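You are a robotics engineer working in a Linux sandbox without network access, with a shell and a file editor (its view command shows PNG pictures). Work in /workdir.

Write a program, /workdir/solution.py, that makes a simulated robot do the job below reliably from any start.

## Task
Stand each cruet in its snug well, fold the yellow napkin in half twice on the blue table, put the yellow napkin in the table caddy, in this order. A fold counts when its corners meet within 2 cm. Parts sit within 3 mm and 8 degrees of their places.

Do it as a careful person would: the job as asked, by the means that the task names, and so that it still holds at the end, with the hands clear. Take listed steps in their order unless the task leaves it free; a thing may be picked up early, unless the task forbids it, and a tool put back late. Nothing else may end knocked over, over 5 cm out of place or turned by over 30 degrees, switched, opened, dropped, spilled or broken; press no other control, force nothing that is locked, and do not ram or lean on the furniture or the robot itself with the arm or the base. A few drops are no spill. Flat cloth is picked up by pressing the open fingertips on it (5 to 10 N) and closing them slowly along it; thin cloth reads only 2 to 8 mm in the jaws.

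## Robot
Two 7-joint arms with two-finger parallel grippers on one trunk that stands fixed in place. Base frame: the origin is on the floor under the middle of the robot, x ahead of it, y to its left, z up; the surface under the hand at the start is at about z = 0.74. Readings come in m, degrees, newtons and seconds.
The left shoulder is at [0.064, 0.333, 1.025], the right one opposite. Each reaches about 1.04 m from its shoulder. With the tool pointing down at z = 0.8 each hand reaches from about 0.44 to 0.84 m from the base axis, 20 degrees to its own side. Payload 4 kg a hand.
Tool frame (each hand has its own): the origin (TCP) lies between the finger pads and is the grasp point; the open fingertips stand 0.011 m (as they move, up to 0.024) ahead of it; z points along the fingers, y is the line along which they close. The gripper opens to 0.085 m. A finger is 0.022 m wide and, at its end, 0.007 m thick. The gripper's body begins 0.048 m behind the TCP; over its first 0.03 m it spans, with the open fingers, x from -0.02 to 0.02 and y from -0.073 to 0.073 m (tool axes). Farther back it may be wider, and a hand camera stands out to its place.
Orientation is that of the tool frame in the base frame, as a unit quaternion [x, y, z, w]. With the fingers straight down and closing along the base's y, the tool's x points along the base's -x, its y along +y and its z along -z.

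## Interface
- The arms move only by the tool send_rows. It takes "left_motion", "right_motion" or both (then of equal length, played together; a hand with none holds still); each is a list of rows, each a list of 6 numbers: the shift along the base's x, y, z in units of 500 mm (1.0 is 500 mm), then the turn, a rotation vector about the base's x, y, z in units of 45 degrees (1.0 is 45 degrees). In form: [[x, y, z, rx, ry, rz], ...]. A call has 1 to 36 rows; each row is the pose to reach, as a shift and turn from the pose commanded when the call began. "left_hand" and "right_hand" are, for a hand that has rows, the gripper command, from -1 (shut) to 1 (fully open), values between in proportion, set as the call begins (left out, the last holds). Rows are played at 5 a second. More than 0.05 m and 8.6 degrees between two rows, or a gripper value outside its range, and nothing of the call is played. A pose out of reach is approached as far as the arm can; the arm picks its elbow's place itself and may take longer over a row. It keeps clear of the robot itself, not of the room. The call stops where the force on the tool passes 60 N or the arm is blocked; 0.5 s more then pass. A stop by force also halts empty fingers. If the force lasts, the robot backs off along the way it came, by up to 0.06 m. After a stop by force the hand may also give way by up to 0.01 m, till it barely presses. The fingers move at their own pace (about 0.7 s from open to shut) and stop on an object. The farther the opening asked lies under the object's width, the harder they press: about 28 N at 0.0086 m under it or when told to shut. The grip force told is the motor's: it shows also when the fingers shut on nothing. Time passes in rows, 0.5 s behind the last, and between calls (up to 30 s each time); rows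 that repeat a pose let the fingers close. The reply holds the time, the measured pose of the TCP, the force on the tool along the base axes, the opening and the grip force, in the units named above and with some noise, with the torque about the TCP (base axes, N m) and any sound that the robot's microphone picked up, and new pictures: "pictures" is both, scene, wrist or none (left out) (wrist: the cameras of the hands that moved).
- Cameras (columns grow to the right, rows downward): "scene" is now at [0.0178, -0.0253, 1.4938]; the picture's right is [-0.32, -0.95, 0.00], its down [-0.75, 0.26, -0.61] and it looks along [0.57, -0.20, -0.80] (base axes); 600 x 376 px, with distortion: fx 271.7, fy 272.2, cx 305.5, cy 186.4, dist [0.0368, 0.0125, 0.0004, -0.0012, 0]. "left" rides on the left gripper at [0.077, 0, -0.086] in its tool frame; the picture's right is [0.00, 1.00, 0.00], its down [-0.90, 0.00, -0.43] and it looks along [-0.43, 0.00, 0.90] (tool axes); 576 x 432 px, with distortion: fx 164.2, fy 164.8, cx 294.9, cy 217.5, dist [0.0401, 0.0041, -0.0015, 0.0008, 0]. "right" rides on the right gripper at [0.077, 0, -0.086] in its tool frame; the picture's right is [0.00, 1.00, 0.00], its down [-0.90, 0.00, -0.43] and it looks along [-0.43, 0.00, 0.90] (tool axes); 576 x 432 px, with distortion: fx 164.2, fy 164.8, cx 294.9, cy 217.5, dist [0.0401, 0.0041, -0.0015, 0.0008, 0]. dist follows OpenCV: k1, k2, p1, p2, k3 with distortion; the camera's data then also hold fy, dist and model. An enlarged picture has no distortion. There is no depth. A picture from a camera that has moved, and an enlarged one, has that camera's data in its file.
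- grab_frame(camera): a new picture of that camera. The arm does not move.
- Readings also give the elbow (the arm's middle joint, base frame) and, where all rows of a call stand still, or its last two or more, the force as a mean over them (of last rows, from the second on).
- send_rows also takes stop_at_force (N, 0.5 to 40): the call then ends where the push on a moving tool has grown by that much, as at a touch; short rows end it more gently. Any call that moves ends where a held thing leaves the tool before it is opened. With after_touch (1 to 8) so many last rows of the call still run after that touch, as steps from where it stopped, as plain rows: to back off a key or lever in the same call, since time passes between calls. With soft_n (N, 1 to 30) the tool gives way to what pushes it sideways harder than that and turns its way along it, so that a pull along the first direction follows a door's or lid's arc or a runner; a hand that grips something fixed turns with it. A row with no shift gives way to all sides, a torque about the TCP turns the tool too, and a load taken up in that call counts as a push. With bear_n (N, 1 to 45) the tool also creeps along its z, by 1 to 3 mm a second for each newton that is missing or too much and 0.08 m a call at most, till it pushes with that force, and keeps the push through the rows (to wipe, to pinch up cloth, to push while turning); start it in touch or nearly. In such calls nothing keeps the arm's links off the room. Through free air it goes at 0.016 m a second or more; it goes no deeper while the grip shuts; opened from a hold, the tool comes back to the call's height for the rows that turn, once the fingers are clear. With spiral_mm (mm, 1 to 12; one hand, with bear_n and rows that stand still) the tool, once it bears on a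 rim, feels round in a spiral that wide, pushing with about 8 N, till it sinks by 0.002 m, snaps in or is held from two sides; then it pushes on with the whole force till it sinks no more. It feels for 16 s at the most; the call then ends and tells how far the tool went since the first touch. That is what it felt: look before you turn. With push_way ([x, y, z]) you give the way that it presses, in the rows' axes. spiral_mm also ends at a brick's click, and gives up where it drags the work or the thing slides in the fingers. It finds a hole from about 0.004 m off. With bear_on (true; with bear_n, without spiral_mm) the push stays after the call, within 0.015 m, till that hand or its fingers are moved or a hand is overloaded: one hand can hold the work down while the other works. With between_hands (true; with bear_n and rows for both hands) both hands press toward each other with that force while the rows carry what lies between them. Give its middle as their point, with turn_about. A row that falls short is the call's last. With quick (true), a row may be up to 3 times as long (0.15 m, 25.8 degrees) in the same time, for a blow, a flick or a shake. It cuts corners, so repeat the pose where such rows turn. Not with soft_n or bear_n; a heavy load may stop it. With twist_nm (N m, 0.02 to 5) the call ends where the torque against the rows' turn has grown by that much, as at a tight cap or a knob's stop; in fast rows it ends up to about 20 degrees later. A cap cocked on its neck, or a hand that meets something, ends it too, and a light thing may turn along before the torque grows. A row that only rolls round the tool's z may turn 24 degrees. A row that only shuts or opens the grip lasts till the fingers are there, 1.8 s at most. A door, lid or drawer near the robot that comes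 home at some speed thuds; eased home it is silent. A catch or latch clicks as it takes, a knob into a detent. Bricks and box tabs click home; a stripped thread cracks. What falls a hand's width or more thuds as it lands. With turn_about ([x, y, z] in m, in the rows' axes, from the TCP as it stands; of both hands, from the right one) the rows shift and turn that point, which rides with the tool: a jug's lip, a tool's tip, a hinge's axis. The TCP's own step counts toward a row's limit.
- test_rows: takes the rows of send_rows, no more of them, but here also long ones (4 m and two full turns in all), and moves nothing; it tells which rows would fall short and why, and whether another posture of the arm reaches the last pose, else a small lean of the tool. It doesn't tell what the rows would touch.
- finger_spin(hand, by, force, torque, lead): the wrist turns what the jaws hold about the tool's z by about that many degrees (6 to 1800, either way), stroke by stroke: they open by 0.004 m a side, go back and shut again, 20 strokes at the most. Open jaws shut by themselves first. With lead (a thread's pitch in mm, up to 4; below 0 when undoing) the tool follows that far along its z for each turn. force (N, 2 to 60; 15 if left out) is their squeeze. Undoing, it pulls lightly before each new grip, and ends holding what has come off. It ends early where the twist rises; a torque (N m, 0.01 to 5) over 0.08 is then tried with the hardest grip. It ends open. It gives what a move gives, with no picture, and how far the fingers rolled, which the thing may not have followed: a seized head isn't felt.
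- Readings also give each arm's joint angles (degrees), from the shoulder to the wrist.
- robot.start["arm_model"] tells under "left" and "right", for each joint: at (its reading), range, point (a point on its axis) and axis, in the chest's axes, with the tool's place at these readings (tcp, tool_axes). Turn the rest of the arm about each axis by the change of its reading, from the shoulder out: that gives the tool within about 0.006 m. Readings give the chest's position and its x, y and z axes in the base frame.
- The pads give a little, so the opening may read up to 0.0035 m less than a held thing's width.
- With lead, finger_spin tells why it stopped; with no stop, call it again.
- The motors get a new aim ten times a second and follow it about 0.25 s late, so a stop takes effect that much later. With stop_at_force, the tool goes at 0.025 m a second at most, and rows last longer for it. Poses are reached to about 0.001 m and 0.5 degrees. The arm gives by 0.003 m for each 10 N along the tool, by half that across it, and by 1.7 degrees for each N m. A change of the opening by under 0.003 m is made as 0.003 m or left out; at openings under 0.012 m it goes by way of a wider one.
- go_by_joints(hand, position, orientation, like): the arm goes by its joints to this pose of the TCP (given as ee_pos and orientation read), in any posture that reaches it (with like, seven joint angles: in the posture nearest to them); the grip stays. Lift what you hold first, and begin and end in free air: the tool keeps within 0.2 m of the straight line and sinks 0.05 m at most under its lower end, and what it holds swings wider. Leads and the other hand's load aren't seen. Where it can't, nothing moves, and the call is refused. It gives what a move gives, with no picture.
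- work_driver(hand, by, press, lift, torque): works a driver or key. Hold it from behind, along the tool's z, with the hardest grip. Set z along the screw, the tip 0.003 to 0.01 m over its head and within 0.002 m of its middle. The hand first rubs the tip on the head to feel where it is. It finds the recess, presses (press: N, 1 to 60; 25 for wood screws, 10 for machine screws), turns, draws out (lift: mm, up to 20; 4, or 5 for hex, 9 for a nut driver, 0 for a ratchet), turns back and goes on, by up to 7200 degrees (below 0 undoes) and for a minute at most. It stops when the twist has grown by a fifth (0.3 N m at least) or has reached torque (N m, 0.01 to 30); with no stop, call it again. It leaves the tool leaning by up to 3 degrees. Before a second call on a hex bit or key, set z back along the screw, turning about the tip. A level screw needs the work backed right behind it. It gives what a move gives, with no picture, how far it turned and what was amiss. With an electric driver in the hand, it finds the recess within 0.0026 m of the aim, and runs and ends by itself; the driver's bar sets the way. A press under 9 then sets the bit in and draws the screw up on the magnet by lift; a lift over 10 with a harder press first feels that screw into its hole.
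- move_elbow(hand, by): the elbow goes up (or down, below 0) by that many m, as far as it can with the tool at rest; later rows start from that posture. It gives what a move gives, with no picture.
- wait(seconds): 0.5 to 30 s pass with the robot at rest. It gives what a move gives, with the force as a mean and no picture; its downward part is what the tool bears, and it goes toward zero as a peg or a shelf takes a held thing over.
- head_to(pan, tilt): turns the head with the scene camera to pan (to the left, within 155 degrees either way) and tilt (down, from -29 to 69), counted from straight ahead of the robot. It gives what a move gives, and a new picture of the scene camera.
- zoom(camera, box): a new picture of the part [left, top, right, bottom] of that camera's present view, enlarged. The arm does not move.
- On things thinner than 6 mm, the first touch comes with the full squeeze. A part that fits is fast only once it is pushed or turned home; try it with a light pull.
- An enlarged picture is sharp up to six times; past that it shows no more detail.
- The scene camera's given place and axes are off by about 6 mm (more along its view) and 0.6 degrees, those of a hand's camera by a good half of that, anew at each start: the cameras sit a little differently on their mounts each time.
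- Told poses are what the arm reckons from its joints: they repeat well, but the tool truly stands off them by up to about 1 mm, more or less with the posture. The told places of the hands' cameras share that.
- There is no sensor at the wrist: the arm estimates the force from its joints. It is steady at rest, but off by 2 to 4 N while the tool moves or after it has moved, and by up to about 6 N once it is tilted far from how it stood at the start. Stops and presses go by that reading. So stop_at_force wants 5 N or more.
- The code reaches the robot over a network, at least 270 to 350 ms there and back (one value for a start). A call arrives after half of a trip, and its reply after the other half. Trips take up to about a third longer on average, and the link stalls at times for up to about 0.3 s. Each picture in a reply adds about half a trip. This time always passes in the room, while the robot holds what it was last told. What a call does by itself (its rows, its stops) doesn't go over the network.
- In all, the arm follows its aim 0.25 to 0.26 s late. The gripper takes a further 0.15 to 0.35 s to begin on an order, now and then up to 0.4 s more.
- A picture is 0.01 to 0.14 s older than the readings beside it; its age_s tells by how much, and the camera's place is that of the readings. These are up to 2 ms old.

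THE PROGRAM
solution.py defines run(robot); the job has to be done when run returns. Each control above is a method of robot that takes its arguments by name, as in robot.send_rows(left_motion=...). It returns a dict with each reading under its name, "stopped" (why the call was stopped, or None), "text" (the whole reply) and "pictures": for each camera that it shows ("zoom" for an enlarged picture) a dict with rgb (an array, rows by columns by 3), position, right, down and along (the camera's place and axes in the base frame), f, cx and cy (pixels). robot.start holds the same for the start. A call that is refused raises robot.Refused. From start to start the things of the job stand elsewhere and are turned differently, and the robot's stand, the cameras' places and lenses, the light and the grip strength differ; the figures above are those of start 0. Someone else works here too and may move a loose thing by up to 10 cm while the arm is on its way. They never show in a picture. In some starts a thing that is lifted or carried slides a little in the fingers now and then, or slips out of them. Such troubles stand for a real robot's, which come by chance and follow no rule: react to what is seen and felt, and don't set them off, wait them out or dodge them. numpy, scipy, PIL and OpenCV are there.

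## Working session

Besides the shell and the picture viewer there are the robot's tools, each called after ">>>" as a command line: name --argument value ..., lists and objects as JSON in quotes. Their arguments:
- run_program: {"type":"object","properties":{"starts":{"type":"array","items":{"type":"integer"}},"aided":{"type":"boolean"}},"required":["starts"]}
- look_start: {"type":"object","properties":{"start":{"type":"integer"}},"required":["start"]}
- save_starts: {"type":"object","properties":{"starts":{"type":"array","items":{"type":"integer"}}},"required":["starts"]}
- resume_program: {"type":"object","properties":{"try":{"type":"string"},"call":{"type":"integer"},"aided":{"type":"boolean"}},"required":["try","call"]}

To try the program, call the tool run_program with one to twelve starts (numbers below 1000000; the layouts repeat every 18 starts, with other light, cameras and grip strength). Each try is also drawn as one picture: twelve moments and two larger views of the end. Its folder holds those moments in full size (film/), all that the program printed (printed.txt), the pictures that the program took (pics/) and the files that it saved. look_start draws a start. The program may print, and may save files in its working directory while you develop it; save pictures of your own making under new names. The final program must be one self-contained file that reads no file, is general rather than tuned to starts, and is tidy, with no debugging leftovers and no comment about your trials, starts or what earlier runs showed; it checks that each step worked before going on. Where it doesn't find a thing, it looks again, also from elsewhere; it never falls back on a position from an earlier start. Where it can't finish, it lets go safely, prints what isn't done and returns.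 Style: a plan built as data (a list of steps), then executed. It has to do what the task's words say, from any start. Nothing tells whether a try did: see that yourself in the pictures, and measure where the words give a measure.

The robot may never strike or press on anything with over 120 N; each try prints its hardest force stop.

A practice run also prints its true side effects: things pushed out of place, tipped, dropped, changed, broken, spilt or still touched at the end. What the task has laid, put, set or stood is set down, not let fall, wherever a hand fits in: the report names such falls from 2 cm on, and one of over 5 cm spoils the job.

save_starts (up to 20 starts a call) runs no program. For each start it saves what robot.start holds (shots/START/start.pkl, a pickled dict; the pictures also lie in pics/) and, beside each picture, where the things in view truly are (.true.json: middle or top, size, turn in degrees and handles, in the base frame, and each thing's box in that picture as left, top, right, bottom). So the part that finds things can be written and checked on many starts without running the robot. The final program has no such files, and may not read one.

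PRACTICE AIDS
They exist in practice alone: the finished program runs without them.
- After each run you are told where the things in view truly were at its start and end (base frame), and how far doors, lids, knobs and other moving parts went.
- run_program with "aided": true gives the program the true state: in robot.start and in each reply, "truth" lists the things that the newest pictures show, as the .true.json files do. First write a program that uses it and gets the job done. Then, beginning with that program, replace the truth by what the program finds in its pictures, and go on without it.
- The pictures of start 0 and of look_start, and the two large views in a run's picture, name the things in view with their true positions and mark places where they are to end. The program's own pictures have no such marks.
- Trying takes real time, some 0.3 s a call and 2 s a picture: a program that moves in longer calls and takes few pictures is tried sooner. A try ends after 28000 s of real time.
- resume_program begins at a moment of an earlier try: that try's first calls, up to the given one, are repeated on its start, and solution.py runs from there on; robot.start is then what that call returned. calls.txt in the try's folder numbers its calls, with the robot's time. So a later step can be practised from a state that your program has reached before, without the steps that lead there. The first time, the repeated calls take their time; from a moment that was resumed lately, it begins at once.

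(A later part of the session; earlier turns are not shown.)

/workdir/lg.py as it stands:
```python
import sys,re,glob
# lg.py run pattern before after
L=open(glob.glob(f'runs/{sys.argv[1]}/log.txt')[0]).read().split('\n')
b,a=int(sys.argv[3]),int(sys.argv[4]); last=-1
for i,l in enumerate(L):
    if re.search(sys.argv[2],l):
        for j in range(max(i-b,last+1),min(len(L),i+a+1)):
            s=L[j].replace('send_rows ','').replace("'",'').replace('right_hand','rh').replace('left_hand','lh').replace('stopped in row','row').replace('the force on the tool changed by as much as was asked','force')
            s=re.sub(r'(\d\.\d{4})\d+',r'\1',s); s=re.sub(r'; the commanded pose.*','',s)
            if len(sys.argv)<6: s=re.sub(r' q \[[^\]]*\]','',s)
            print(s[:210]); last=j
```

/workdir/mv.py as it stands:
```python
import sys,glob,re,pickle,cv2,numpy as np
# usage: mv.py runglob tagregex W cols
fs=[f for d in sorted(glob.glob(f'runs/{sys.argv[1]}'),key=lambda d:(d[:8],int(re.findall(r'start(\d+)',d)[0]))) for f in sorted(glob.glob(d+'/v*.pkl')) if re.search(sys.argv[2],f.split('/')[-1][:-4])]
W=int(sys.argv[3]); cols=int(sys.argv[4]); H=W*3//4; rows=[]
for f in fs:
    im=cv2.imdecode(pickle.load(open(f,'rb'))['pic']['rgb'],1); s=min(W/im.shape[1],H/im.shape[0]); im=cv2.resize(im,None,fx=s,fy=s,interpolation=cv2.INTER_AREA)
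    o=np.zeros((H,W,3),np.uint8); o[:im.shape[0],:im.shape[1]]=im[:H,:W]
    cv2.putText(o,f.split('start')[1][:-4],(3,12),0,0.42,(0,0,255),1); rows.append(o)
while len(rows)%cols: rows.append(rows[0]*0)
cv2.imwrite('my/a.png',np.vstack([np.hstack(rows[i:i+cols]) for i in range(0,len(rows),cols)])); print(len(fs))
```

>>> run_program --starts '[7,13,16,29,31,3,4,8,15,1,219,224]' --aided true

```text
start 7: the program ran to its end; ended at 727 s after 285 calls; force stops 0; side effects: none; picture: runs/035_start7/film.png
truly, at the start (base frame, m): table caddy middle [0.701, 0.062, 0.753], turned 9.0 degrees; oil cruet middle [0.535, -0.587, 0.798], turned -52.0 degrees; vinegar cruet middle [0.732, -0.665, 0.793], turned -170.0 degrees; mustard cruet middle [0.628, -0.57, 0.776], turned -90.0 degrees; salt cruet middle [0.659, -0.635, 0.782], turned -91.0 degrees; pepper cruet middle [0.611, -0.626, 0.779], turned -79.0 degrees; herb cruet middle [0.493, -0.709, 0.77], turned -156.0 degrees; yellow napkin middle [0.609, -0.348, 0.749], its own corners [[0.731, -0.193, 0.741], [0.584, -0.205, 0.741], [0.474, -0.503, 0.741], [0.644, -0.484, 0.741]], 47% lying open; blue table top [0.813, -0.26, 0.74], turned -90.0 degrees; table caddy top [0.706, 0.028, 0.747], turned 9.0 degrees; cork tray middle [0.628, -0.61, 0.747], turned -90.0 degrees
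truly, at the end (base frame, m): table caddy middle [0.699, 0.059, 0.753], turned 9.0 degrees; oil cruet middle [0.568, 0.156, 0.799], turned 10.0 degrees; vinegar cruet middle [0.625, 0.164, 0.794], turned -109.0 degrees; mustard cruet middle [0.676, 0.172, 0.777], turned -4.0 degrees; salt cruet middle [0.723, 0.18, 0.783], turned -26.0 degrees; pepper cruet middle [0.765, 0.186, 0.78], turned -40.0 degrees; herb cruet middle [0.802, 0.193, 0.777], turned -81.0 degrees; yellow napkin middle [0.698, 0.026, 0.75], its own corners [[0.605, 0.09, 0.748], [0.614, 0.091, 0.748], [0.608, 0.094, 0.751], [0.61, 0.078, 0.751]], 27% lying open; blue table top [0.813, -0.26, 0.74], turned -90.0 degrees; table caddy top [0.705, 0.026, 0.747], turned 9.0 degrees
truly, parts that move: radio tuning knob turns from 0 (shut) to 270 (open) degrees: 0 at the start, 0 to 0 on the way, 0 at the end; radio volume knob turns from 0 (shut) to 270 (open) degrees: 0 at the start, 0 to 0 on the way, 0 at the end; right buffet top drawer slides from 0 (shut) to 290 (open) mm: 0 at the start, 0 to 0 on the way, 0 at the end
fold [351, 171] c1-c0 [6, -3, 1] c2-c3 [-3, -1, 2]
fold [178, 177] c1-c0 [8, -5, 0] c2-c3 [-3, 12, -1] c3-c0 [0, -12, 2] spread 12
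fold [219, 189] c1-c0 [9, 1, 0] c2-c3 [-2, 16, 0] c3-c0 [5, -12, 3] spread 16
Done: the cruets stand in their wells and the folded napkin lies in the caddy.

start 13: the program ran to its end; ended at 703 s after 280 calls; force stops 0; side effects: none; picture: runs/035_start13/film.png
truly, at the start (base frame, m): table caddy middle [0.68, 0.06, 0.753], turned -176.0 degrees; oil cruet middle [0.71, -0.559, 0.798], turned 120.0 degrees; vinegar cruet middle [0.723, -0.652, 0.793], turned -74.0 degrees; mustard cruet middle [0.645, -0.597, 0.776], turned 153.0 degrees; salt cruet middle [0.618, -0.677, 0.782], turned 63.0 degrees; pepper cruet middle [0.539, -0.689, 0.779], turned -7.0 degrees; herb cruet middle [0.536, -0.56, 0.77], turned -141.0 degrees; yellow napkin middle [0.666, -0.368, 0.749], its own corners [[0.773, -0.203, 0.741], [0.632, -0.226, 0.741], [0.539, -0.53, 0.741], [0.71, -0.503, 0.741]], 47% lying open; blue table top [0.813, -0.26, 0.74], turned -90.0 degrees; table caddy top [0.677, 0.094, 0.747], turned -176.0 degrees; cork tray middle [0.635, -0.635, 0.747], turned -74.0 degrees
truly, at the end (base frame, m): table caddy middle [0.683, 0.061, 0.753], turned -175.0 degrees; oil cruet middle [0.809, -0.043, 0.799], turned 168.0 degrees; vinegar cruet middle [0.751, -0.048, 0.794], turned -26.0 degrees; mustard cruet middle [0.698, -0.052, 0.777], turned -174.0 degrees; salt cruet middle [0.651, -0.056, 0.783], turned 105.0 degrees; pepper cruet middle [0.608, -0.06, 0.78], turned 40.0 degrees; herb cruet middle [0.571, -0.064, 0.777], turned -88.0 degrees; yellow napkin middle [0.667, 0.099, 0.75], its own corners [[0.576, 0.169, 0.748], [0.587, 0.17, 0.748], [0.585, 0.178, 0.75], [0.584, 0.174, 0.749]], 27% lying open; blue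 table top [0.813, -0.26, 0.74], turned -90.0 degrees; table caddy top [0.68, 0.095, 0.747], turned -175.0 degrees
truly, parts that move: radio tuning knob turns from 0 (shut) to 270 (open) degrees: 0 at the start, 0 to 0 on the way, 0 at the end
fold [355, 170] c1-c0 [8, -1, 1] c2-c3 [-2, -3, 2]
fold [182, 180] c1-c0 [11, -2, 0] c2-c3 [0, 5, 1] c3-c0 [3, 3, 1] spread 13
fold [177, 174] c1-c0 [11, 1, 0] c2-c3 [1, 4, 1] c3-c0 [8, 5, 1] spread 13
Done: the cruets stand in their wells and the folded napkin lies in the caddy.

start 16: the program ran to its end; ended at 700 s after 283 calls; force stops 0; side effects: none; picture: runs/035_start16/film.png
truly, at the start (base frame, m): table caddy middle [0.675, 0.058, 0.753], turned -94.0 degrees; oil cruet middle [0.682, -0.556, 0.798], turned 163.0 degrees; vinegar cruet middle [0.507, -0.625, 0.793], turned -167.0 degrees; mustard cruet middle [0.629, -0.635, 0.776], turned 45.0 degrees; salt cruet middle [0.711, -0.656, 0.782], turned -11.0 degrees; pepper cruet middle [0.553, -0.599, 0.779], turned -161.0 degrees; herb cruet middle [0.586, -0.686, 0.776], turned 111.0 degrees; yellow napkin middle [0.643, -0.352, 0.749], its own corners [[0.76, -0.193, 0.741], [0.619, -0.207, 0.741], [0.507, -0.505, 0.741], [0.681, -0.489, 0.741]], 48% lying open; blue table top [0.813, -0.26, 0.74], turned -90.0 degrees; table caddy top [0.642, 0.061, 0.747], turned -94.0 degrees; cork tray middle [0.624, -0.639, 0.747], turned -68.0 degrees
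truly, at the end (base frame, m): table caddy middle [0.675, 0.058, 0.753], turned -94.0 degrees; oil cruet middle [0.798, 0.167, 0.799], turned -178.0 degrees; vinegar cruet middle [0.794, 0.11, 0.794], turned -101.0 degrees; mustard cruet middle [0.79, 0.057, 0.777], turned 155.0 degrees; salt cruet middle [0.787, 0.009, 0.783], turned 106.0 degrees; pepper cruet middle [0.785, -0.033, 0.78], turned -95.0 degrees; herb cruet middle [0.783, -0.071, 0.777], turned 165.0 degrees; yellow napkin middle [0.631, 0.071, 0.75], its own corners [[0.558, 0.158, 0.749], [0.561, 0.151, 0.748], [0.564, 0.162, 0.753], [0.559, 0.149, 0.751]], 27% lying open; blue table top [0.813, -0.26, 0.74], turned -90.0 degrees; table caddy top [0.642, 0.061, 0.747], turned -94.0 degrees
truly, parts that move: radio tuning knob turns from 0 (shut) to 270 (open) degrees: 0 at the start, 0 to 0 on the way, 0 at the end; radio volume knob turns from 0 (shut) to 270 (open) degrees: 0 at the start, 0 to 0 on the way, 0 at the end; right buffet top drawer slides from 0 (shut) to 290 (open) mm: 0 at the start, 0 to 0 on the way, 0 at the end
fold [355, 170] c1-c0 [7, -1, 1] c2-c3 [-1, -2, 1]
fold [181, 180] c1-c0 [4, -9, -1] c2-c3 [1, 13, 4] c3-c0 [0, -6, 0] spread 17
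fold [178, 177] c1-c0 [3, -7, -1] c2-c3 [5, 13, 2] c3-c0 [1, -9, 2] spread 14
Done: the cruets stand in their wells and the folded napkin lies in the caddy.

start 29: the program ran to its end; ended at 697 s after 278 calls; force stops 0; side effects: none; picture: runs/035_start29/film.png
truly, at the start (base frame, m): table caddy middle [0.618, -0.042, 0.753], turned -177.0 degrees; oil cruet middle [0.68, -0.695, 0.798], turned -93.0 degrees; vinegar cruet middle [0.658, -0.792, 0.793], turned -32.0 degrees; mustard cruet middle [0.575, -0.707, 0.776], turned 85.0 degrees; salt cruet middle [0.574, -0.759, 0.782], turned 64.0 degrees; pepper cruet middle [0.499, -0.668, 0.779], turned -146.0 degrees; herb cruet middle [0.481, -0.79, 0.776], turned 4.0 degrees; yellow napkin middle [0.602, -0.414, 0.749], its own corners [[0.707, -0.247, 0.741], [0.564, -0.273, 0.741], [0.477, -0.578, 0.741], [0.649, -0.547, 0.741]], 47% lying open; blue table top [0.763, -0.36, 0.74], turned -90.0 degrees; table caddy top [0.617, -0.009, 0.747], turned -177.0 degrees; cork tray middle [0.598, -0.73, 0.747], turned -93.0 degrees
truly, at the end (base frame, m): table caddy middle [0.622, -0.044, 0.753], turned -178.0 degrees; oil cruet middle [0.741, -0.156, 0.799], turned -28.0 degrees; vinegar cruet middle [0.684, -0.157, 0.794], turned 24.0 degrees; mustard cruet middle [0.632, -0.159, 0.777], turned 129.0 degrees; salt cruet middle [0.584, -0.16, 0.783], turned 141.0 degrees; pepper cruet middle [0.542, -0.161, 0.78], turned -108.0 degrees; herb cruet middle [0.504, -0.162, 0.777], turned 70.0 degrees; yellow napkin middle [0.618, -0.01, 0.751], its own corners [[0.534, 0.066, 0.748], [0.537, 0.059, 0.748], [0.541, 0.072, 0.752], [0.539, 0.058, 0.751]], 28% lying open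; blue table top [0.763, -0.36, 0.74], turned -90.0 degrees; table caddy top [0.621, -0.01, 0.747], turned -178.0 degrees; cork tray middle [0.598, -0.73, 0.747], turned -93.0 degrees
truly, parts that move: radio tuning knob turns from 0 (shut) to 270 (open) degrees: 0 at the start, 0 to 0 on the way, 0 at the end
fold [354, 171] c1-c0 [8, -1, 1] c2-c3 [-3, 0, 2]
fold [183, 180] c1-c0 [4, -8, -1] c2-c3 [-1, 15, 0] c3-c0 [3, -8, 1] spread 15
fold [176, 175] c1-c0 [3, -7, 0] c2-c3 [2, 14, 1] c3-c0 [5, -8, 3] spread 14
Done: the cruets stand in their wells and the folded napkin lies in the caddy.

start 31: the program ran to its end; ended at 750 s after 301 calls; force stops 0; side effects: none; picture: runs/035_start31/film.png
truly, at the start (base frame, m): table caddy middle [0.68, 0.06, 0.753], turned -176.0 degrees; oil cruet middle [0.71, -0.559, 0.798], turned 120.0 degrees; vinegar cruet middle [0.723, -0.652, 0.793], turned -74.0 degrees; mustard cruet middle [0.645, -0.597, 0.776], turned 153.0 degrees; salt cruet middle [0.618, -0.677, 0.782], turned 63.0 degrees; pepper cruet middle [0.539, -0.689, 0.779], turned -7.0 degrees; herb cruet middle [0.536, -0.56, 0.77], turned -141.0 degrees; yellow napkin middle [0.666, -0.368, 0.749], its own corners [[0.773, -0.203, 0.741], [0.632, -0.226, 0.741], [0.539, -0.53, 0.741], [0.71, -0.503, 0.741]], 47% lying open; blue table top [0.813, -0.26, 0.74], turned -90.0 degrees; table caddy top [0.677, 0.094, 0.747], turned -176.0 degrees
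truly, at the end (base frame, m): table caddy middle [0.678, 0.057, 0.753], turned -177.0 degrees; oil cruet middle [0.8, -0.052, 0.799], turned 173.0 degrees; vinegar cruet middle [0.743, -0.055, 0.794], turned -16.0 degrees; mustard cruet middle [0.691, -0.058, 0.777], turned -169.0 degrees; salt cruet middle [0.644, -0.06, 0.783], turned 105.0 degrees; pepper cruet middle [0.601, -0.063, 0.78], turned 38.0 degrees; herb cruet middle [0.564, -0.064, 0.777], turned -90.0 degrees; yellow napkin middle [0.673, 0.096, 0.75], its own corners [[0.583, 0.169, 0.748], [0.596, 0.169, 0.748], [0.592, 0.175, 0.751], [0.592, 0.172, 0.749]], 27% lying open; blue table top [0.813, -0.26, 0.74], turned -90.0 degrees; table caddy top [0.676, 0.09, 0.747], turned -177.0 degrees
truly, parts that move: radio tuning knob turns from 0 (shut) to 270 (open) degrees: 0 at the start, 0 to 0 on the way, 0 at the end
stand cruet 1 of 6 in its well: the herb cruet has shifted in the fingers
fold [355, 172] c1-c0 [10, -2, 1] c2-c3 [-2, -2, 2]
fold [182, 182] c1-c0 [11, -2, 0] c2-c3 [-3, 4, 3] c3-c0 [5, 2, 0] spread 12
fold [175, 174] c1-c0 [13, 0, 0] c2-c3 [0, 3, 2] c3-c0 [9, 3, 1] spread 13
Done: the cruets stand in their wells and the folded napkin lies in the caddy.

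start 3: the program ran to its end; ended at 720 s after 280 calls; force stops 0; side effects: none; picture: runs/035_start3/film.png
truly, at the start (base frame, m): table caddy middle [0.658, -0.036, 0.753], turned 12.0 degrees; oil cruet middle [0.679, -0.676, 0.798], turned -97.0 degrees; vinegar cruet middle [0.659, -0.766, 0.793], turned -76.0 degrees; mustard cruet middle [0.6, -0.666, 0.776], turned -97.0 degrees; salt cruet middle [0.505, -0.65, 0.782], turned -77.0 degrees; pepper cruet middle [0.628, -0.609, 0.773], turned 49.0 degrees; herb cruet middle [0.511, -0.736, 0.776], turned -97.0 degrees; yellow napkin middle [0.602, -0.414, 0.749], its own corners [[0.707, -0.247, 0.741], [0.564, -0.273, 0.741], [0.477, -0.578, 0.741], [0.649, -0.547, 0.741]], 47% lying open; blue table top [0.763, -0.36, 0.74], turned -90.0 degrees; table caddy top [0.665, -0.068, 0.747], turned 12.0 degrees; cork tray middle [0.595, -0.706, 0.747], turned -97.0 degrees
truly, at the end (base frame, m): table caddy middle [0.656, -0.037, 0.753], turned 13.0 degrees; oil cruet middle [0.517, 0.05, 0.799], turned -32.0 degrees; vinegar cruet middle [0.574, 0.063, 0.794], turned -13.0 degrees; mustard cruet middle [0.625, 0.074, 0.777], turned -28.0 degrees; salt cruet middle [0.671, 0.086, 0.783], turned -12.0 degrees; pepper cruet middle [0.713, 0.095, 0.78], turned 114.0 degrees; herb cruet middle [0.75, 0.103, 0.777], turned -22.0 degrees; yellow napkin middle [0.659, -0.07, 0.75], its own corners [[0.56, -0.02, 0.749], [0.57, -0.023, 0.748], [0.56, -0.009, 0.755], [0.562, -0.022, 0.75]], 28% lying open; blue table top [0.763, -0.36, 0.74], turned -90.0 degrees; table caddy top [0.664, -0.07, 0.747], turned 13.0 degrees; cork tray middle [0.595, -0.706, 0.747], turned -97.0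 degrees
truly, parts that move: radio tuning knob turns from 0 (shut) to 270 (open) degrees: 0 at the start, 0 to 0 on the way, 0 at the end; radio volume knob turns from 0 (shut) to 270 (open) degrees: 0 at the start, 0 to 0 on the way, 0 at the end; right buffet top drawer slides from 0 (shut) to 290 (open) mm: 0 at the start, 0 to 0 on the way, 0 at the end
fold [355, 171] c1-c0 [10, -2, 1] c2-c3 [-4, -2, 1]
fold [184, 182] c1-c0 [5, -9, -1] c2-c3 [0, 12, -1] c3-c0 [2, -6, 1] spread 15
fold [185, 176] c1-c0 [10, -3, -1] c2-c3 [-2, 13, 5] c3-c0 [2, -2, 1] spread 19
Done: the cruets stand in their wells and the folded napkin lies in the caddy.

start 4: the program ran to its end; ended at 738 s after 293 calls; force stops 0; side effects: none; picture: runs/035_start4/film.png
truly, at the start (base frame, m): table caddy middle [0.666, 0.079, 0.753], turned -94.0 degrees; oil cruet middle [0.708, -0.57, 0.798], turned -90.0 degrees; vinegar cruet middle [0.616, -0.654, 0.793], turned -71.0 degrees; mustard cruet middle [0.601, -0.578, 0.776], turned 17.0 degrees; salt cruet middle [0.775, -0.702, 0.776], turned -100.0 degrees; pepper cruet middle [0.7, -0.647, 0.779], turned -110.0 degrees; herb cruet middle [0.506, -0.512, 0.77], turned 63.0 degrees; yellow napkin middle [0.591, -0.334, 0.749], its own corners [[0.703, -0.172, 0.741], [0.56, -0.191, 0.741], [0.459, -0.492, 0.741], [0.631, -0.468, 0.741]], 47% lying open; blue table top [0.813, -0.26, 0.74], turned -90.0 degrees; table caddy top [0.633, 0.081, 0.747], turned -94.0 degrees; cork tray middle [0.628, -0.61, 0.747], turned -90.0 degrees
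truly, at the end (base frame, m): table caddy middle [0.666, 0.078, 0.753], turned -94.0 degrees; oil cruet middle [0.788, 0.187, 0.799], turned -20.0 degrees; vinegar cruet middle [0.785, 0.13, 0.794], turned 35.0 degrees; mustard cruet middle [0.781, 0.077, 0.777], turned 122.0 degrees; salt cruet middle [0.777, 0.03, 0.783], turned 15.0 degrees; pepper cruet middle [0.774, -0.012, 0.78], turned -20.0 degrees; herb cruet middle [0.772, -0.05, 0.777], turned 106.0 degrees; yellow napkin middle [0.628, 0.079, 0.75], its own corners [[0.553, 0.166, 0.749], [0.561, 0.164, 0.748], [0.558, 0.17, 0.75], [0.556, 0.161, 0.75]], 27% lying open; blue table top [0.813, -0.26, 0.74], turned -90.0 degrees; table caddy top [0.632, 0.081, 0.747], turned -94.0 degrees
truly, parts that move: radio tuning knob turns from 0 (shut) to 270 (open) degrees: 0 at the start, 0 to 0 on the way, 0 at the end; radio volume knob turns from 0 (shut) to 270 (open) degrees: 0 at the start, 0 to 0 on the way, 0 at the end; right buffet top drawer slides from 0 (shut) to 290 (open) mm: 0 at the start, 0 to 0 on the way, 0 at the end
stand cruet 5 of 6 in its well: the vinegar cruet is no longer where it was
fold [355, 171] c1-c0 [1, -2, 1] c2-c3 [-9, -3, 0]
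fold [183, 180] c1-c0 [9, -3, -1] c2-c3 [1, 13, 1] c3-c0 [-2, -8, 1] spread 13
fold [178, 172] c1-c0 [8, -2, -1] c2-c3 [2, 9, 0] c3-c0 [3, -5, 1] spread 9
Done: the cruets stand in their wells and the folded napkin lies in the caddy.

start 8: the program ran to its end; ended at 552 s after 233 calls; force stops 0; side effects: yellow napkin on the floor; picture: runs/035_start8/film.png
truly, at the start (base frame, m): table caddy middle [0.663, 0.056, 0.753], turned -89.0 degrees; oil cruet middle [0.712, -0.573, 0.798], turned -18.0 degrees; vinegar cruet middle [0.655, -0.641, 0.793], turned -103.0 degrees; mustard cruet middle [0.616, -0.579, 0.776], turned 133.0 degrees; salt cruet middle [0.51, -0.562, 0.782], turned -61.0 degrees; pepper cruet middle [0.521, -0.606, 0.779], turned -160.0 degrees; herb cruet middle [0.562, -0.647, 0.776], turned -74.0 degrees; yellow napkin middle [0.64, -0.369, 0.753], its own corners [[0.714, -0.186, 0.741], [0.578, -0.238, 0.741], [0.584, -0.543, 0.747], [0.73, -0.485, 0.755]], 43% lying open; blue table top [0.813, -0.26, 0.74], turned -90.0 degrees; table caddy top [0.629, 0.055, 0.747], turned -89.0 degrees; cork tray middle [0.628, -0.587, 0.747], turned -74.0 degrees
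truly, at the end (base frame, m): table caddy middle [0.663, 0.056, 0.753], turned -89.0 degrees; oil cruet middle [0.776, 0.175, 0.799], turned 45.0 degrees; vinegar cruet middle [0.776, 0.117, 0.794], turned -3.0 degrees; mustard cruet middle [0.779, 0.064, 0.777], turned -121.0 degrees; salt cruet middle [0.779, 0.017, 0.783], turned 16.0 degrees; pepper cruet middle [0.779, -0.025, 0.78], turned -59.0 degrees; herb cruet middle [0.78, -0.063, 0.777], turned -22.0 degrees; yellow napkin middle [0.372, -0.062, 0.011], its own corners [[0.317, -0.258, 0.001], [0.269, -0.152, 0.001], [0.466, 0.065, 0.001], [0.382, -0.028, 0.038]], 35% lying open; blue table top [0.813, -0.26, 0.74], turned -90.0 degrees; table caddy top [0.629, 0.055, 0.747], turned -89.0 degrees; cork tray middle [0.628, -0.587, 0.747], turned -74.0 degrees
truly, parts that move: radio tuning knob turns from 0 (shut) to 270 (open) degrees: 0 at the start, 0 to 0 on the way, 0 at the end; radio volume knob turns from 0 (shut) to 270 (open) degrees: 0 at the start, 0 to 0 on the way, 0 at the end; right buffet top drawer slides from 0 (shut) to 290 (open) mm: 0 at the start, 0 to 0 on the way, 0 at the end
stand cruet 5 of 6 in its well: the oil cruet has shifted in the fingers
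fold the napkin in half: the napkin slipped out of the fingers
fold the napkin in half: the napkin is not in sight
fold the napkin in half: the napkin is not in sight
fold the napkin in half: the napkin is not in sight
Not done: fold the napkin in half; check the first fold; turn the folded napkin; fold the napkin in half again; check the second fold; put the napkin in the caddy; check the napkin in the caddy; take the hands away

start 15: the program ran to its end; ended at 989 s after 407 calls; force stops 0; side effects: none; picture: runs/035_start15/film.png
truly, at the start (base frame, m): table caddy middle [0.616, 0.08, 0.753], turned 82.0 degrees; oil cruet middle [0.708, -0.57, 0.798], turned -90.0 degrees; vinegar cruet middle [0.723, -0.654, 0.793], turned -103.0 degrees; mustard cruet middle [0.628, -0.57, 0.776], turned -90.0 degrees; salt cruet middle [0.628, -0.65, 0.782], turned -90.0 degrees; pepper cruet middle [0.582, -0.668, 0.779], turned -164.0 degrees; herb cruet middle [0.729, -0.512, 0.77], turned -23.0 degrees; yellow napkin middle [0.652, -0.314, 0.749], its own corners [[0.757, -0.147, 0.741], [0.615, -0.173, 0.741], [0.527, -0.478, 0.741], [0.7, -0.447, 0.741]], 47% lying open; blue table top [0.813, -0.26, 0.74], turned -90.0 degrees; table caddy top [0.649, 0.075, 0.747], turned 82.0 degrees; cork tray middle [0.628, -0.61, 0.747], turned -90.0 degrees
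truly, at the end (base frame, m): table caddy middle [0.616, 0.08, 0.753], turned 82.0 degrees; oil cruet middle [0.487, -0.021, 0.799], turned -3.0 degrees; vinegar cruet middle [0.495, 0.036, 0.794], turned -32.0 degrees; mustard cruet middle [0.501, 0.088, 0.777], turned -8.0 degrees; salt cruet middle [0.508, 0.135, 0.783], turned 0.0 degrees; pepper cruet middle [0.514, 0.178, 0.78], turned -88.0 degrees; herb cruet middle [0.519, 0.215, 0.777], turned 96.0 degrees; yellow napkin middle [0.557, -0.196, 0.744], its own corners [[0.471, -0.124, 0.747], [0.489, -0.142, 0.741], [0.486, -0.115, 0.755], [0.482, -0.128, 0.752]], 26% lying open; blue table top [0.813, -0.26, 0.74], turned -90.0 degrees; table caddy top [0.649, 0.075, 0.747], turned 82.0 degrees
truly, parts that move: radio tuning knob turns from 0 (shut) to 270 (open) degrees: 0 at the start, 0 to 0 on the way, 0 at the end; radio volume knob turns from 0 (shut) to 270 (open) degrees: 0 at the start, 0 to 0 on the way, 0 at the end
fold [355, 171] c1-c0 [8, -2, 1] c2-c3 [-3, -3, 1]
fold [183, 183] c1-c0 [5, -8, -1] c2-c3 [0, 13, 1] c3-c0 [2, -4, 1] spread 18
put the napkin in the caddy: the caddy is not in sight
put the napkin in the caddy: the caddy is not in sight
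put the napkin in the caddy: the caddy is not in sight
put the napkin in the caddy: the caddy is not in sight
Not done: put the napkin in the caddy; check the napkin in the caddy; take the hands away

start 1: the program ran to its end; ended at 700 s after 280 calls; force stops 0; side effects: none; picture: runs/035_start1/film.png
truly, at the start (base frame, m): table caddy middle [0.687, 0.049, 0.753], turned 0.0 degrees; oil cruet middle [0.696, -0.572, 0.798], turned -94.0 degrees; vinegar cruet middle [0.69, -0.652, 0.793], turned -94.0 degrees; mustard cruet middle [0.616, -0.566, 0.776], turned -94.0 degrees; salt cruet middle [0.643, -0.622, 0.782], turned -2.0 degrees; pepper cruet middle [0.538, -0.601, 0.779], turned -118.0 degrees; herb cruet middle [0.567, -0.671, 0.776], turned 74.0 degrees; yellow napkin middle [0.655, -0.335, 0.749], its own corners [[0.786, -0.189, 0.741], [0.643, -0.189, 0.741], [0.507, -0.478, 0.741], [0.68, -0.474, 0.741]], 47% lying open; blue table top [0.813, -0.26, 0.74], turned -90.0 degrees; table caddy top [0.687, 0.015, 0.747], turned 0.0 degrees; cork tray middle [0.613, -0.606, 0.747], turned -94.0 degrees
truly, at the end (base frame, m): table caddy middle [0.687, 0.049, 0.753], turned 0.0 degrees; oil cruet middle [0.571, 0.162, 0.799], turned -45.0 degrees; vinegar cruet middle [0.629, 0.163, 0.794], turned -71.0 degrees; mustard cruet middle [0.682, 0.163, 0.777], turned -53.0 degrees; salt cruet middle [0.729, 0.163, 0.783], turned 51.0 degrees; pepper cruet middle [0.771, 0.164, 0.78], turned -88.0 degrees; herb cruet middle [0.809, 0.164, 0.777], turned 141.0 degrees; yellow napkin middle [0.675, 0.019, 0.75], its own corners [[0.59, 0.097, 0.748], [0.601, 0.098, 0.748], [0.598, 0.103, 0.75], [0.598, 0.099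, 0.749]], 26% lying open; blue table top [0.813, -0.26, 0.74], turned -90.0 degrees; table caddy top [0.687, 0.015, 0.747], turned 0.0 degrees
truly, parts that move: radio tuning knob turns from 0 (shut) to 270 (open) degrees: 0 at the start, 0 to 0 on the way, 0 at the end; radio volume knob turns from 0 (shut) to 270 (open) degrees: 0 at the start, 0 to 0 on the way, 0 at the end; right buffet top drawer slides from 0 (shut) to 290 (open) mm: 0 at the start, 0 to 0 on the way, 0 at the end
fold [354, 170] c1-c0 [7, -1, 1] c2-c3 [-4, -3, 2]
fold [181, 180] c1-c0 [10, -2, 0] c2-c3 [-3, 7, 2] c3-c0 [3, -1, 1] spread 13
fold [277, 197] c1-c0 [11, 1, 0] c2-c3 [0, 4, 1] c3-c0 [8, 2, 1] spread 11
Done: the cruets stand in their wells and the folded napkin lies in the caddy.

start 219: the program ran to its end; ended at 758 s after 286 calls; force stops 0; side effects: none; picture: runs/035_start219/film.png
truly, at the start (base frame, m): table caddy middle [0.658, -0.036, 0.753], turned 12.0 degrees; oil cruet middle [0.679, -0.676, 0.798], turned -97.0 degrees; vinegar cruet middle [0.659, -0.766, 0.793], turned -76.0 degrees; mustard cruet middle [0.6, -0.666, 0.776], turned -97.0 degrees; salt cruet middle [0.505, -0.65, 0.782], turned -77.0 degrees; pepper cruet middle [0.628, -0.609, 0.773], turned 49.0 degrees; herb cruet middle [0.511, -0.736, 0.776], turned -97.0 degrees; yellow napkin middle [0.602, -0.414, 0.749], its own corners [[0.707, -0.247, 0.741], [0.564, -0.273, 0.741], [0.477, -0.578, 0.741], [0.649, -0.547, 0.741]], 47% lying open; blue table top [0.763, -0.36, 0.74], turned -90.0 degrees; table caddy top [0.665, -0.068, 0.747], turned 12.0 degrees; cork tray middle [0.595, -0.706, 0.747], turned -97.0 degrees
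truly, at the end (base frame, m): table caddy middle [0.652, -0.044, 0.753], turned 14.0 degrees; oil cruet middle [0.513, 0.04, 0.799], turned -33.0 degrees; vinegar cruet middle [0.567, 0.053, 0.794], turned -11.0 degrees; mustard cruet middle [0.62, 0.066, 0.777], turned -28.0 degrees; salt cruet middle [0.666, 0.078, 0.783], turned -12.0 degrees; pepper cruet middle [0.707, 0.088, 0.78], turned 117.0 degrees; herb cruet middle [0.743, 0.097, 0.777], turned -22.0 degrees; yellow napkin middle [0.651, -0.075, 0.75], its own corners [[0.551, -0.024, 0.749], [0.561, -0.019, 0.748], [0.556, -0.014, 0.75], [0.555, -0.017, 0.749]], 27% lying open; blue table top [0.763, -0.36, 0.74], turned -90.0 degrees; table caddy top [0.66, -0.076, 0.747], turned 14.0 degrees; cork tray middle [0.595, -0.706, 0.747], turned -97.0 degrees
truly, parts that move: radio tuning knob turns from 0 (shut) to 270 (open) degrees: 0 at the start, 0 to 0 on the way, 0 at the end; radio volume knob turns from 0 (shut) to 270 (open) degrees: 0 at the start, 0 to 0 on the way, 0 at the end; right buffet top drawer slides from 0 (shut) to 290 (open) mm: 0 at the start, 0 to 0 on the way, 0 at the end
fold [355, 170] c1-c0 [9, -1, 1] c2-c3 [-1, -2, 1]
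fold [184, 179] c1-c0 [11, -1, -1] c2-c3 [0, 4, 1] c3-c0 [2, 3, 0] spread 12
fold [179, 176] c1-c0 [10, 5, -1] c2-c3 [1, 3, 1] c3-c0 [4, 7, 0] spread 11
Done: the cruets stand in their wells and the folded napkin lies in the caddy.

start 224: the program ran to its end; ended at 961 s after 355 calls; force stops 0; side effects: none; picture: runs/035_start224/film.png
truly, at the start (base frame, m): table caddy middle [0.663, 0.056, 0.753], turned -89.0 degrees; oil cruet middle [0.712, -0.573, 0.798], turned -18.0 degrees; vinegar cruet middle [0.655, -0.641, 0.793], turned -103.0 degrees; mustard cruet middle [0.616, -0.579, 0.776], turned 133.0 degrees; salt cruet middle [0.51, -0.562, 0.782], turned -61.0 degrees; pepper cruet middle [0.521, -0.606, 0.779], turned -160.0 degrees; herb cruet middle [0.562, -0.647, 0.776], turned -74.0 degrees; yellow napkin middle [0.64, -0.369, 0.753], its own corners [[0.714, -0.186, 0.741], [0.578, -0.238, 0.741], [0.584, -0.543, 0.747], [0.73, -0.485, 0.755]], 43% lying open; blue table top [0.813, -0.26, 0.74], turned -90.0 degrees; table caddy top [0.629, 0.055, 0.747], turned -89.0 degrees; cork tray middle [0.628, -0.587, 0.747], turned -74.0 degrees
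truly, at the end (base frame, m): table caddy middle [0.658, 0.055, 0.753], turned -90.0 degrees; oil cruet middle [0.774, 0.17, 0.799], turned 57.0 degrees; vinegar cruet middle [0.773, 0.114, 0.794], turned 8.0 degrees; mustard cruet middle [0.773, 0.061, 0.777], turned -120.0 degrees; salt cruet middle [0.773, 0.014, 0.783], turned 22.0 degrees; pepper cruet middle [0.774, -0.029, 0.78], turned -47.0 degrees; herb cruet middle [0.774, -0.066, 0.777], turned -22.0 degrees; yellow napkin middle [0.624, 0.057, 0.753], its own corners [[0.539, 0.13, 0.748], [0.546, 0.133, 0.748], [0.539, 0.13, 0.751], [0.547, 0.11, 0.75]], 26% lying open; blue table top [0.813, -0.26, 0.74], turned -90.0 degrees; table caddy top [0.625, 0.055, 0.747], turned -90.0 degrees
truly, parts that move: radio tuning knob turns from 0 (shut) to 270 (open) degrees: 0 at the start, 0 to 0 on the way, 0 at the end; radio volume knob turns from 0 (shut) to 270 (open) degrees: 0 at the start, 0 to 0 on the way, 0 at the end
fold the napkin in half: the napkin's side was not caught
fold [353, 171] c1-c0 [-5, -2, 0] c2-c3 [-10, -3, 0]
fold [181, 180] c1-c0 [9, 1, 0] c2-c3 [-8, 22, -1] c3-c0 [3, -21, 2] spread 23
fold [201, 183] c1-c0 [7, 3, 0] c2-c3 [-8, 20, 1] c3-c0 [8, -20, 2] spread 23
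Done: the cruets stand in their wells and the folded napkin lies in the caddy.
```

```bash
cd /workdir; grep "^R" runs/035_start8/log.txt | sed -n '/^R lane/,$p' | cut -c1-200 | head -30; python lg.py 035_start8 "napkin slipped" 16 8 | cut -c1-330; echo; grep "^R" runs/035_start15/log.txt | grep -E "caddy|option|FAIL" | head -20
```

```text
R lane Edge(x=np.float64(0.4420287366120664), y=np.float64(0.0027976354227256276), yaw=np.float64(-0.279079161833615)) -0.5489084373859314 -0.09590843738593102 -0.3009084373859311
R spread -12.6 [[137, -241], [80, -707]] true [[274, -188, 1], [138, -240, 1], [145, -545, 7], [291, -487, 15]]
R tips right 0.203
R spread 1.1 [[70, -126], [8, -449]] true [[312, -166, 2], [70, -129, 1], [36, -444, 1], [298, -462, 1]]
R tips left 0.187
R tips right 0.383
R spread -3.5 [[17, -134], [10, -462]] true [[324, -158, 1], [17, -141, 1], [37, -455, 1], [302, -454, 1]]
R stretch [41, -159] [277, -419] [350, 393]
R tips left 0.239
R tips right 0.283
R spread -5.6 [[16, -135], [22, -481]] true [[354, -145, 1], [17, -141, 1], [40, -469, 1], [325, -476, 1]]
R tips left 0.225
R tips right 0.402
R spread -6.5 [[-15, -131], [-8, -463]] true [[320, -143, 1], [-17, -136, -3], [-4, -464, -31], [294, -470, 1]]
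R bare 0
R taken [0.0016, 0.0008] [[-15, -131], [-8, -463]] true [[320, -143, 1], [-10, -143, 17], [-2, -466, -19], [294, -470, 1]]
R hold [0.0016, 0.0008]
R hold [0.0016, 0.0003]
R FAIL fold the napkin in half the napkin slipped out of the fingers
R FAIL fold the napkin in half the napkin is not in sight
R FAIL fold the napkin in half the napkin is not in sight
R FAIL fold the napkin in half the napkin is not in sight
208 zoom right spread
R spread -6.5 [[-15, -131], [-8, -463]] true [[320, -143, 1], [-17, -136, -3], [-4, -464, -31], [294, -470, 1]]
209 zoom scene f1H
210 go_by_joints t 502.1 {hand: right} right [0.3844, -0.4698, 0.9303] F [3.1, -0.4, 0.8] gap 0.0 
211 go_by_joints t 510.5 {hand: left} left [0.3827, -0.1297, 0.9296] F [-1.3, 0.2, 2.0] gap 0.0 
212 t 512.6 {lh: 0.6470, rh: 0.6470} left [0.3832, -0.1298, 0.763] F [1.0, 1.6, 2.0] gap 0.0701 right [0.3846, -0.4693, 0.7624] F [1.1, -0.9, -0.3] gap 0.0704 
213 zoom scene f1HH
R bare 0
214 t 516.1 {stop_at_force: 10} left [0.4207, -0.1432, 0.7631] F [-2.6, -0.9, 2.0] gap 0.0701 right [0.4176, -0.4481, 0.763] F [0.5, -0.1, -0.3] gap 0.0704 
215 t 518.0 {lh: -0.4117, rh: -0.4117} left [0.4206, -0.1432, 0.7631] F [-2.6, -0.9, 2.0] gap 0.0253 right [0.4176, -0.4483, 0.763] F [0.5, -0.1, 0.1] gap 0.0253 
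216 t 519.6 {lh: -1.0, rh: -1.0} left [0.4205, -0.1432, 0.7631] F [-2.6, -0.8, 2.0] gap 0.0016 right [0.4174, -0.4483, 0.7631] F [0.0, 0.0, 0.1] gap 0.0008 
R taken [0.0016, 0.0008] [[-15, -131], [-8, -463]] true [[320, -143, 1], [-10, -143, 17], [-2, -466, -19], [294, -470, 1]]
217 t 521.3 {} left [0.4203, -0.1436, 0.8035] F [0.0, -0.2, -0.5] gap 0.0016 right [0.4196, -0.4484, 0.8038] F [0.1, -0.3, 0.7] gap 0.0008 
R hold [0.0016, 0.0008]
218 t 526.5 {} left [0.3812, -0.1441, 1.1252] F [-1.2, 0.8, 0.5] gap 0.0016 right [0.379, -0.4541, 1.1256] F [1.5, 0.0, -0.8] gap 0.0003 
R hold [0.0016, 0.0003]
R FAIL fold the napkin in half the napkin slipped out of the fingers
219 t 527.4 {} left [0.3807, -0.1452, 1.1353] F [-0.5, -0.2, -0.3] gap 0.0016 right [0.3791, -0.4543, 1.135] F [0.9, -0.6, -0.7] gap 0.0 STOP row 1 (right hand): the held thing left the tool
220 t 529.2 {lh: -0.4823, rh: -0.4823} left [0.3807, -0.1454, 1.135] F [-0.3, -0.4, 0.5] gap 0.0224 right [0.3791, -0.4544, 1.1351] F [0.9, -0.8, -0.9] gap 0.0221 
221 t 530.7 {} left [0.362, -0.1327, 1.1418] F [-0.9, -0.7, 2.9] gap 0.0224 right [0.3621, -0.4733, 1.1406] F [2.0, -0.4, 0.6] gap 0.0221 
222 t 531.8 {} left [0.3621, -0.1329, 1.1415] F [-1.0, -0.7, 2.9] gap 0.0224 right [0.3624, -0.4729, 1.1405] F [2.2, -0.6, 0.8] gap 0.0221 
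223 t 532.9 {} left [0.362, -0.1329, 1.1415] F [-1.1, -0.8, 2.8] gap 0.0224 right [0.3624, -0.4729, 1.1406] F [1.9, -0.4, 0.7] gap 0.0221 
224 go_by_joints t 540.2 {hand: left} left [0.3202, 0.4198, 1.1] F [-0.8, 1.1, 1.5] gap 0.0224 
225 go_by_joints t 544.0 {hand: right} right [0.5184, -0.2983, 1.0136] F [1.2, -0.3, -0.3] gap 0.0221 
226 zoom right spread

R caddy [-0.008 -0.002  0.   ] 0.98
R option (83, 0, 0, 20, 0.046, 0)
R caddy [ 0.008 -0.004  0.   ] 0.25
R FAIL put the napkin in the caddy the caddy is not in sight
R caddy [0. 0. 0.] 1.01
R option (82, 0, 0, 20, 0.046, 0)
R caddy [ 0.008 -0.004  0.   ] 0.25
R FAIL put the napkin in the caddy the caddy is not in sight
R caddy [0. 0. 0.] 0.97
R option (83, 0, 0, 20, 0.046, 0)
R caddy [ 0.01  -0.004  0.   ] 0.26
R FAIL put the napkin in the caddy the caddy is not in sight
R caddy [0. 0. 0.] 0.96
R option (82, 0, 0, 20, 0.046, 0)
R caddy [ 0.01  -0.006  0.   ] 0.24
R FAIL put the napkin in the caddy the caddy is not in sight
```

```bash
cd /workdir; python mv.py "035_start15" "_over" 400 4; cp my/a.png my/b.png; python mv.py "035_start8" "_(spread|f1)" 400 4
```

```text
8
10
```

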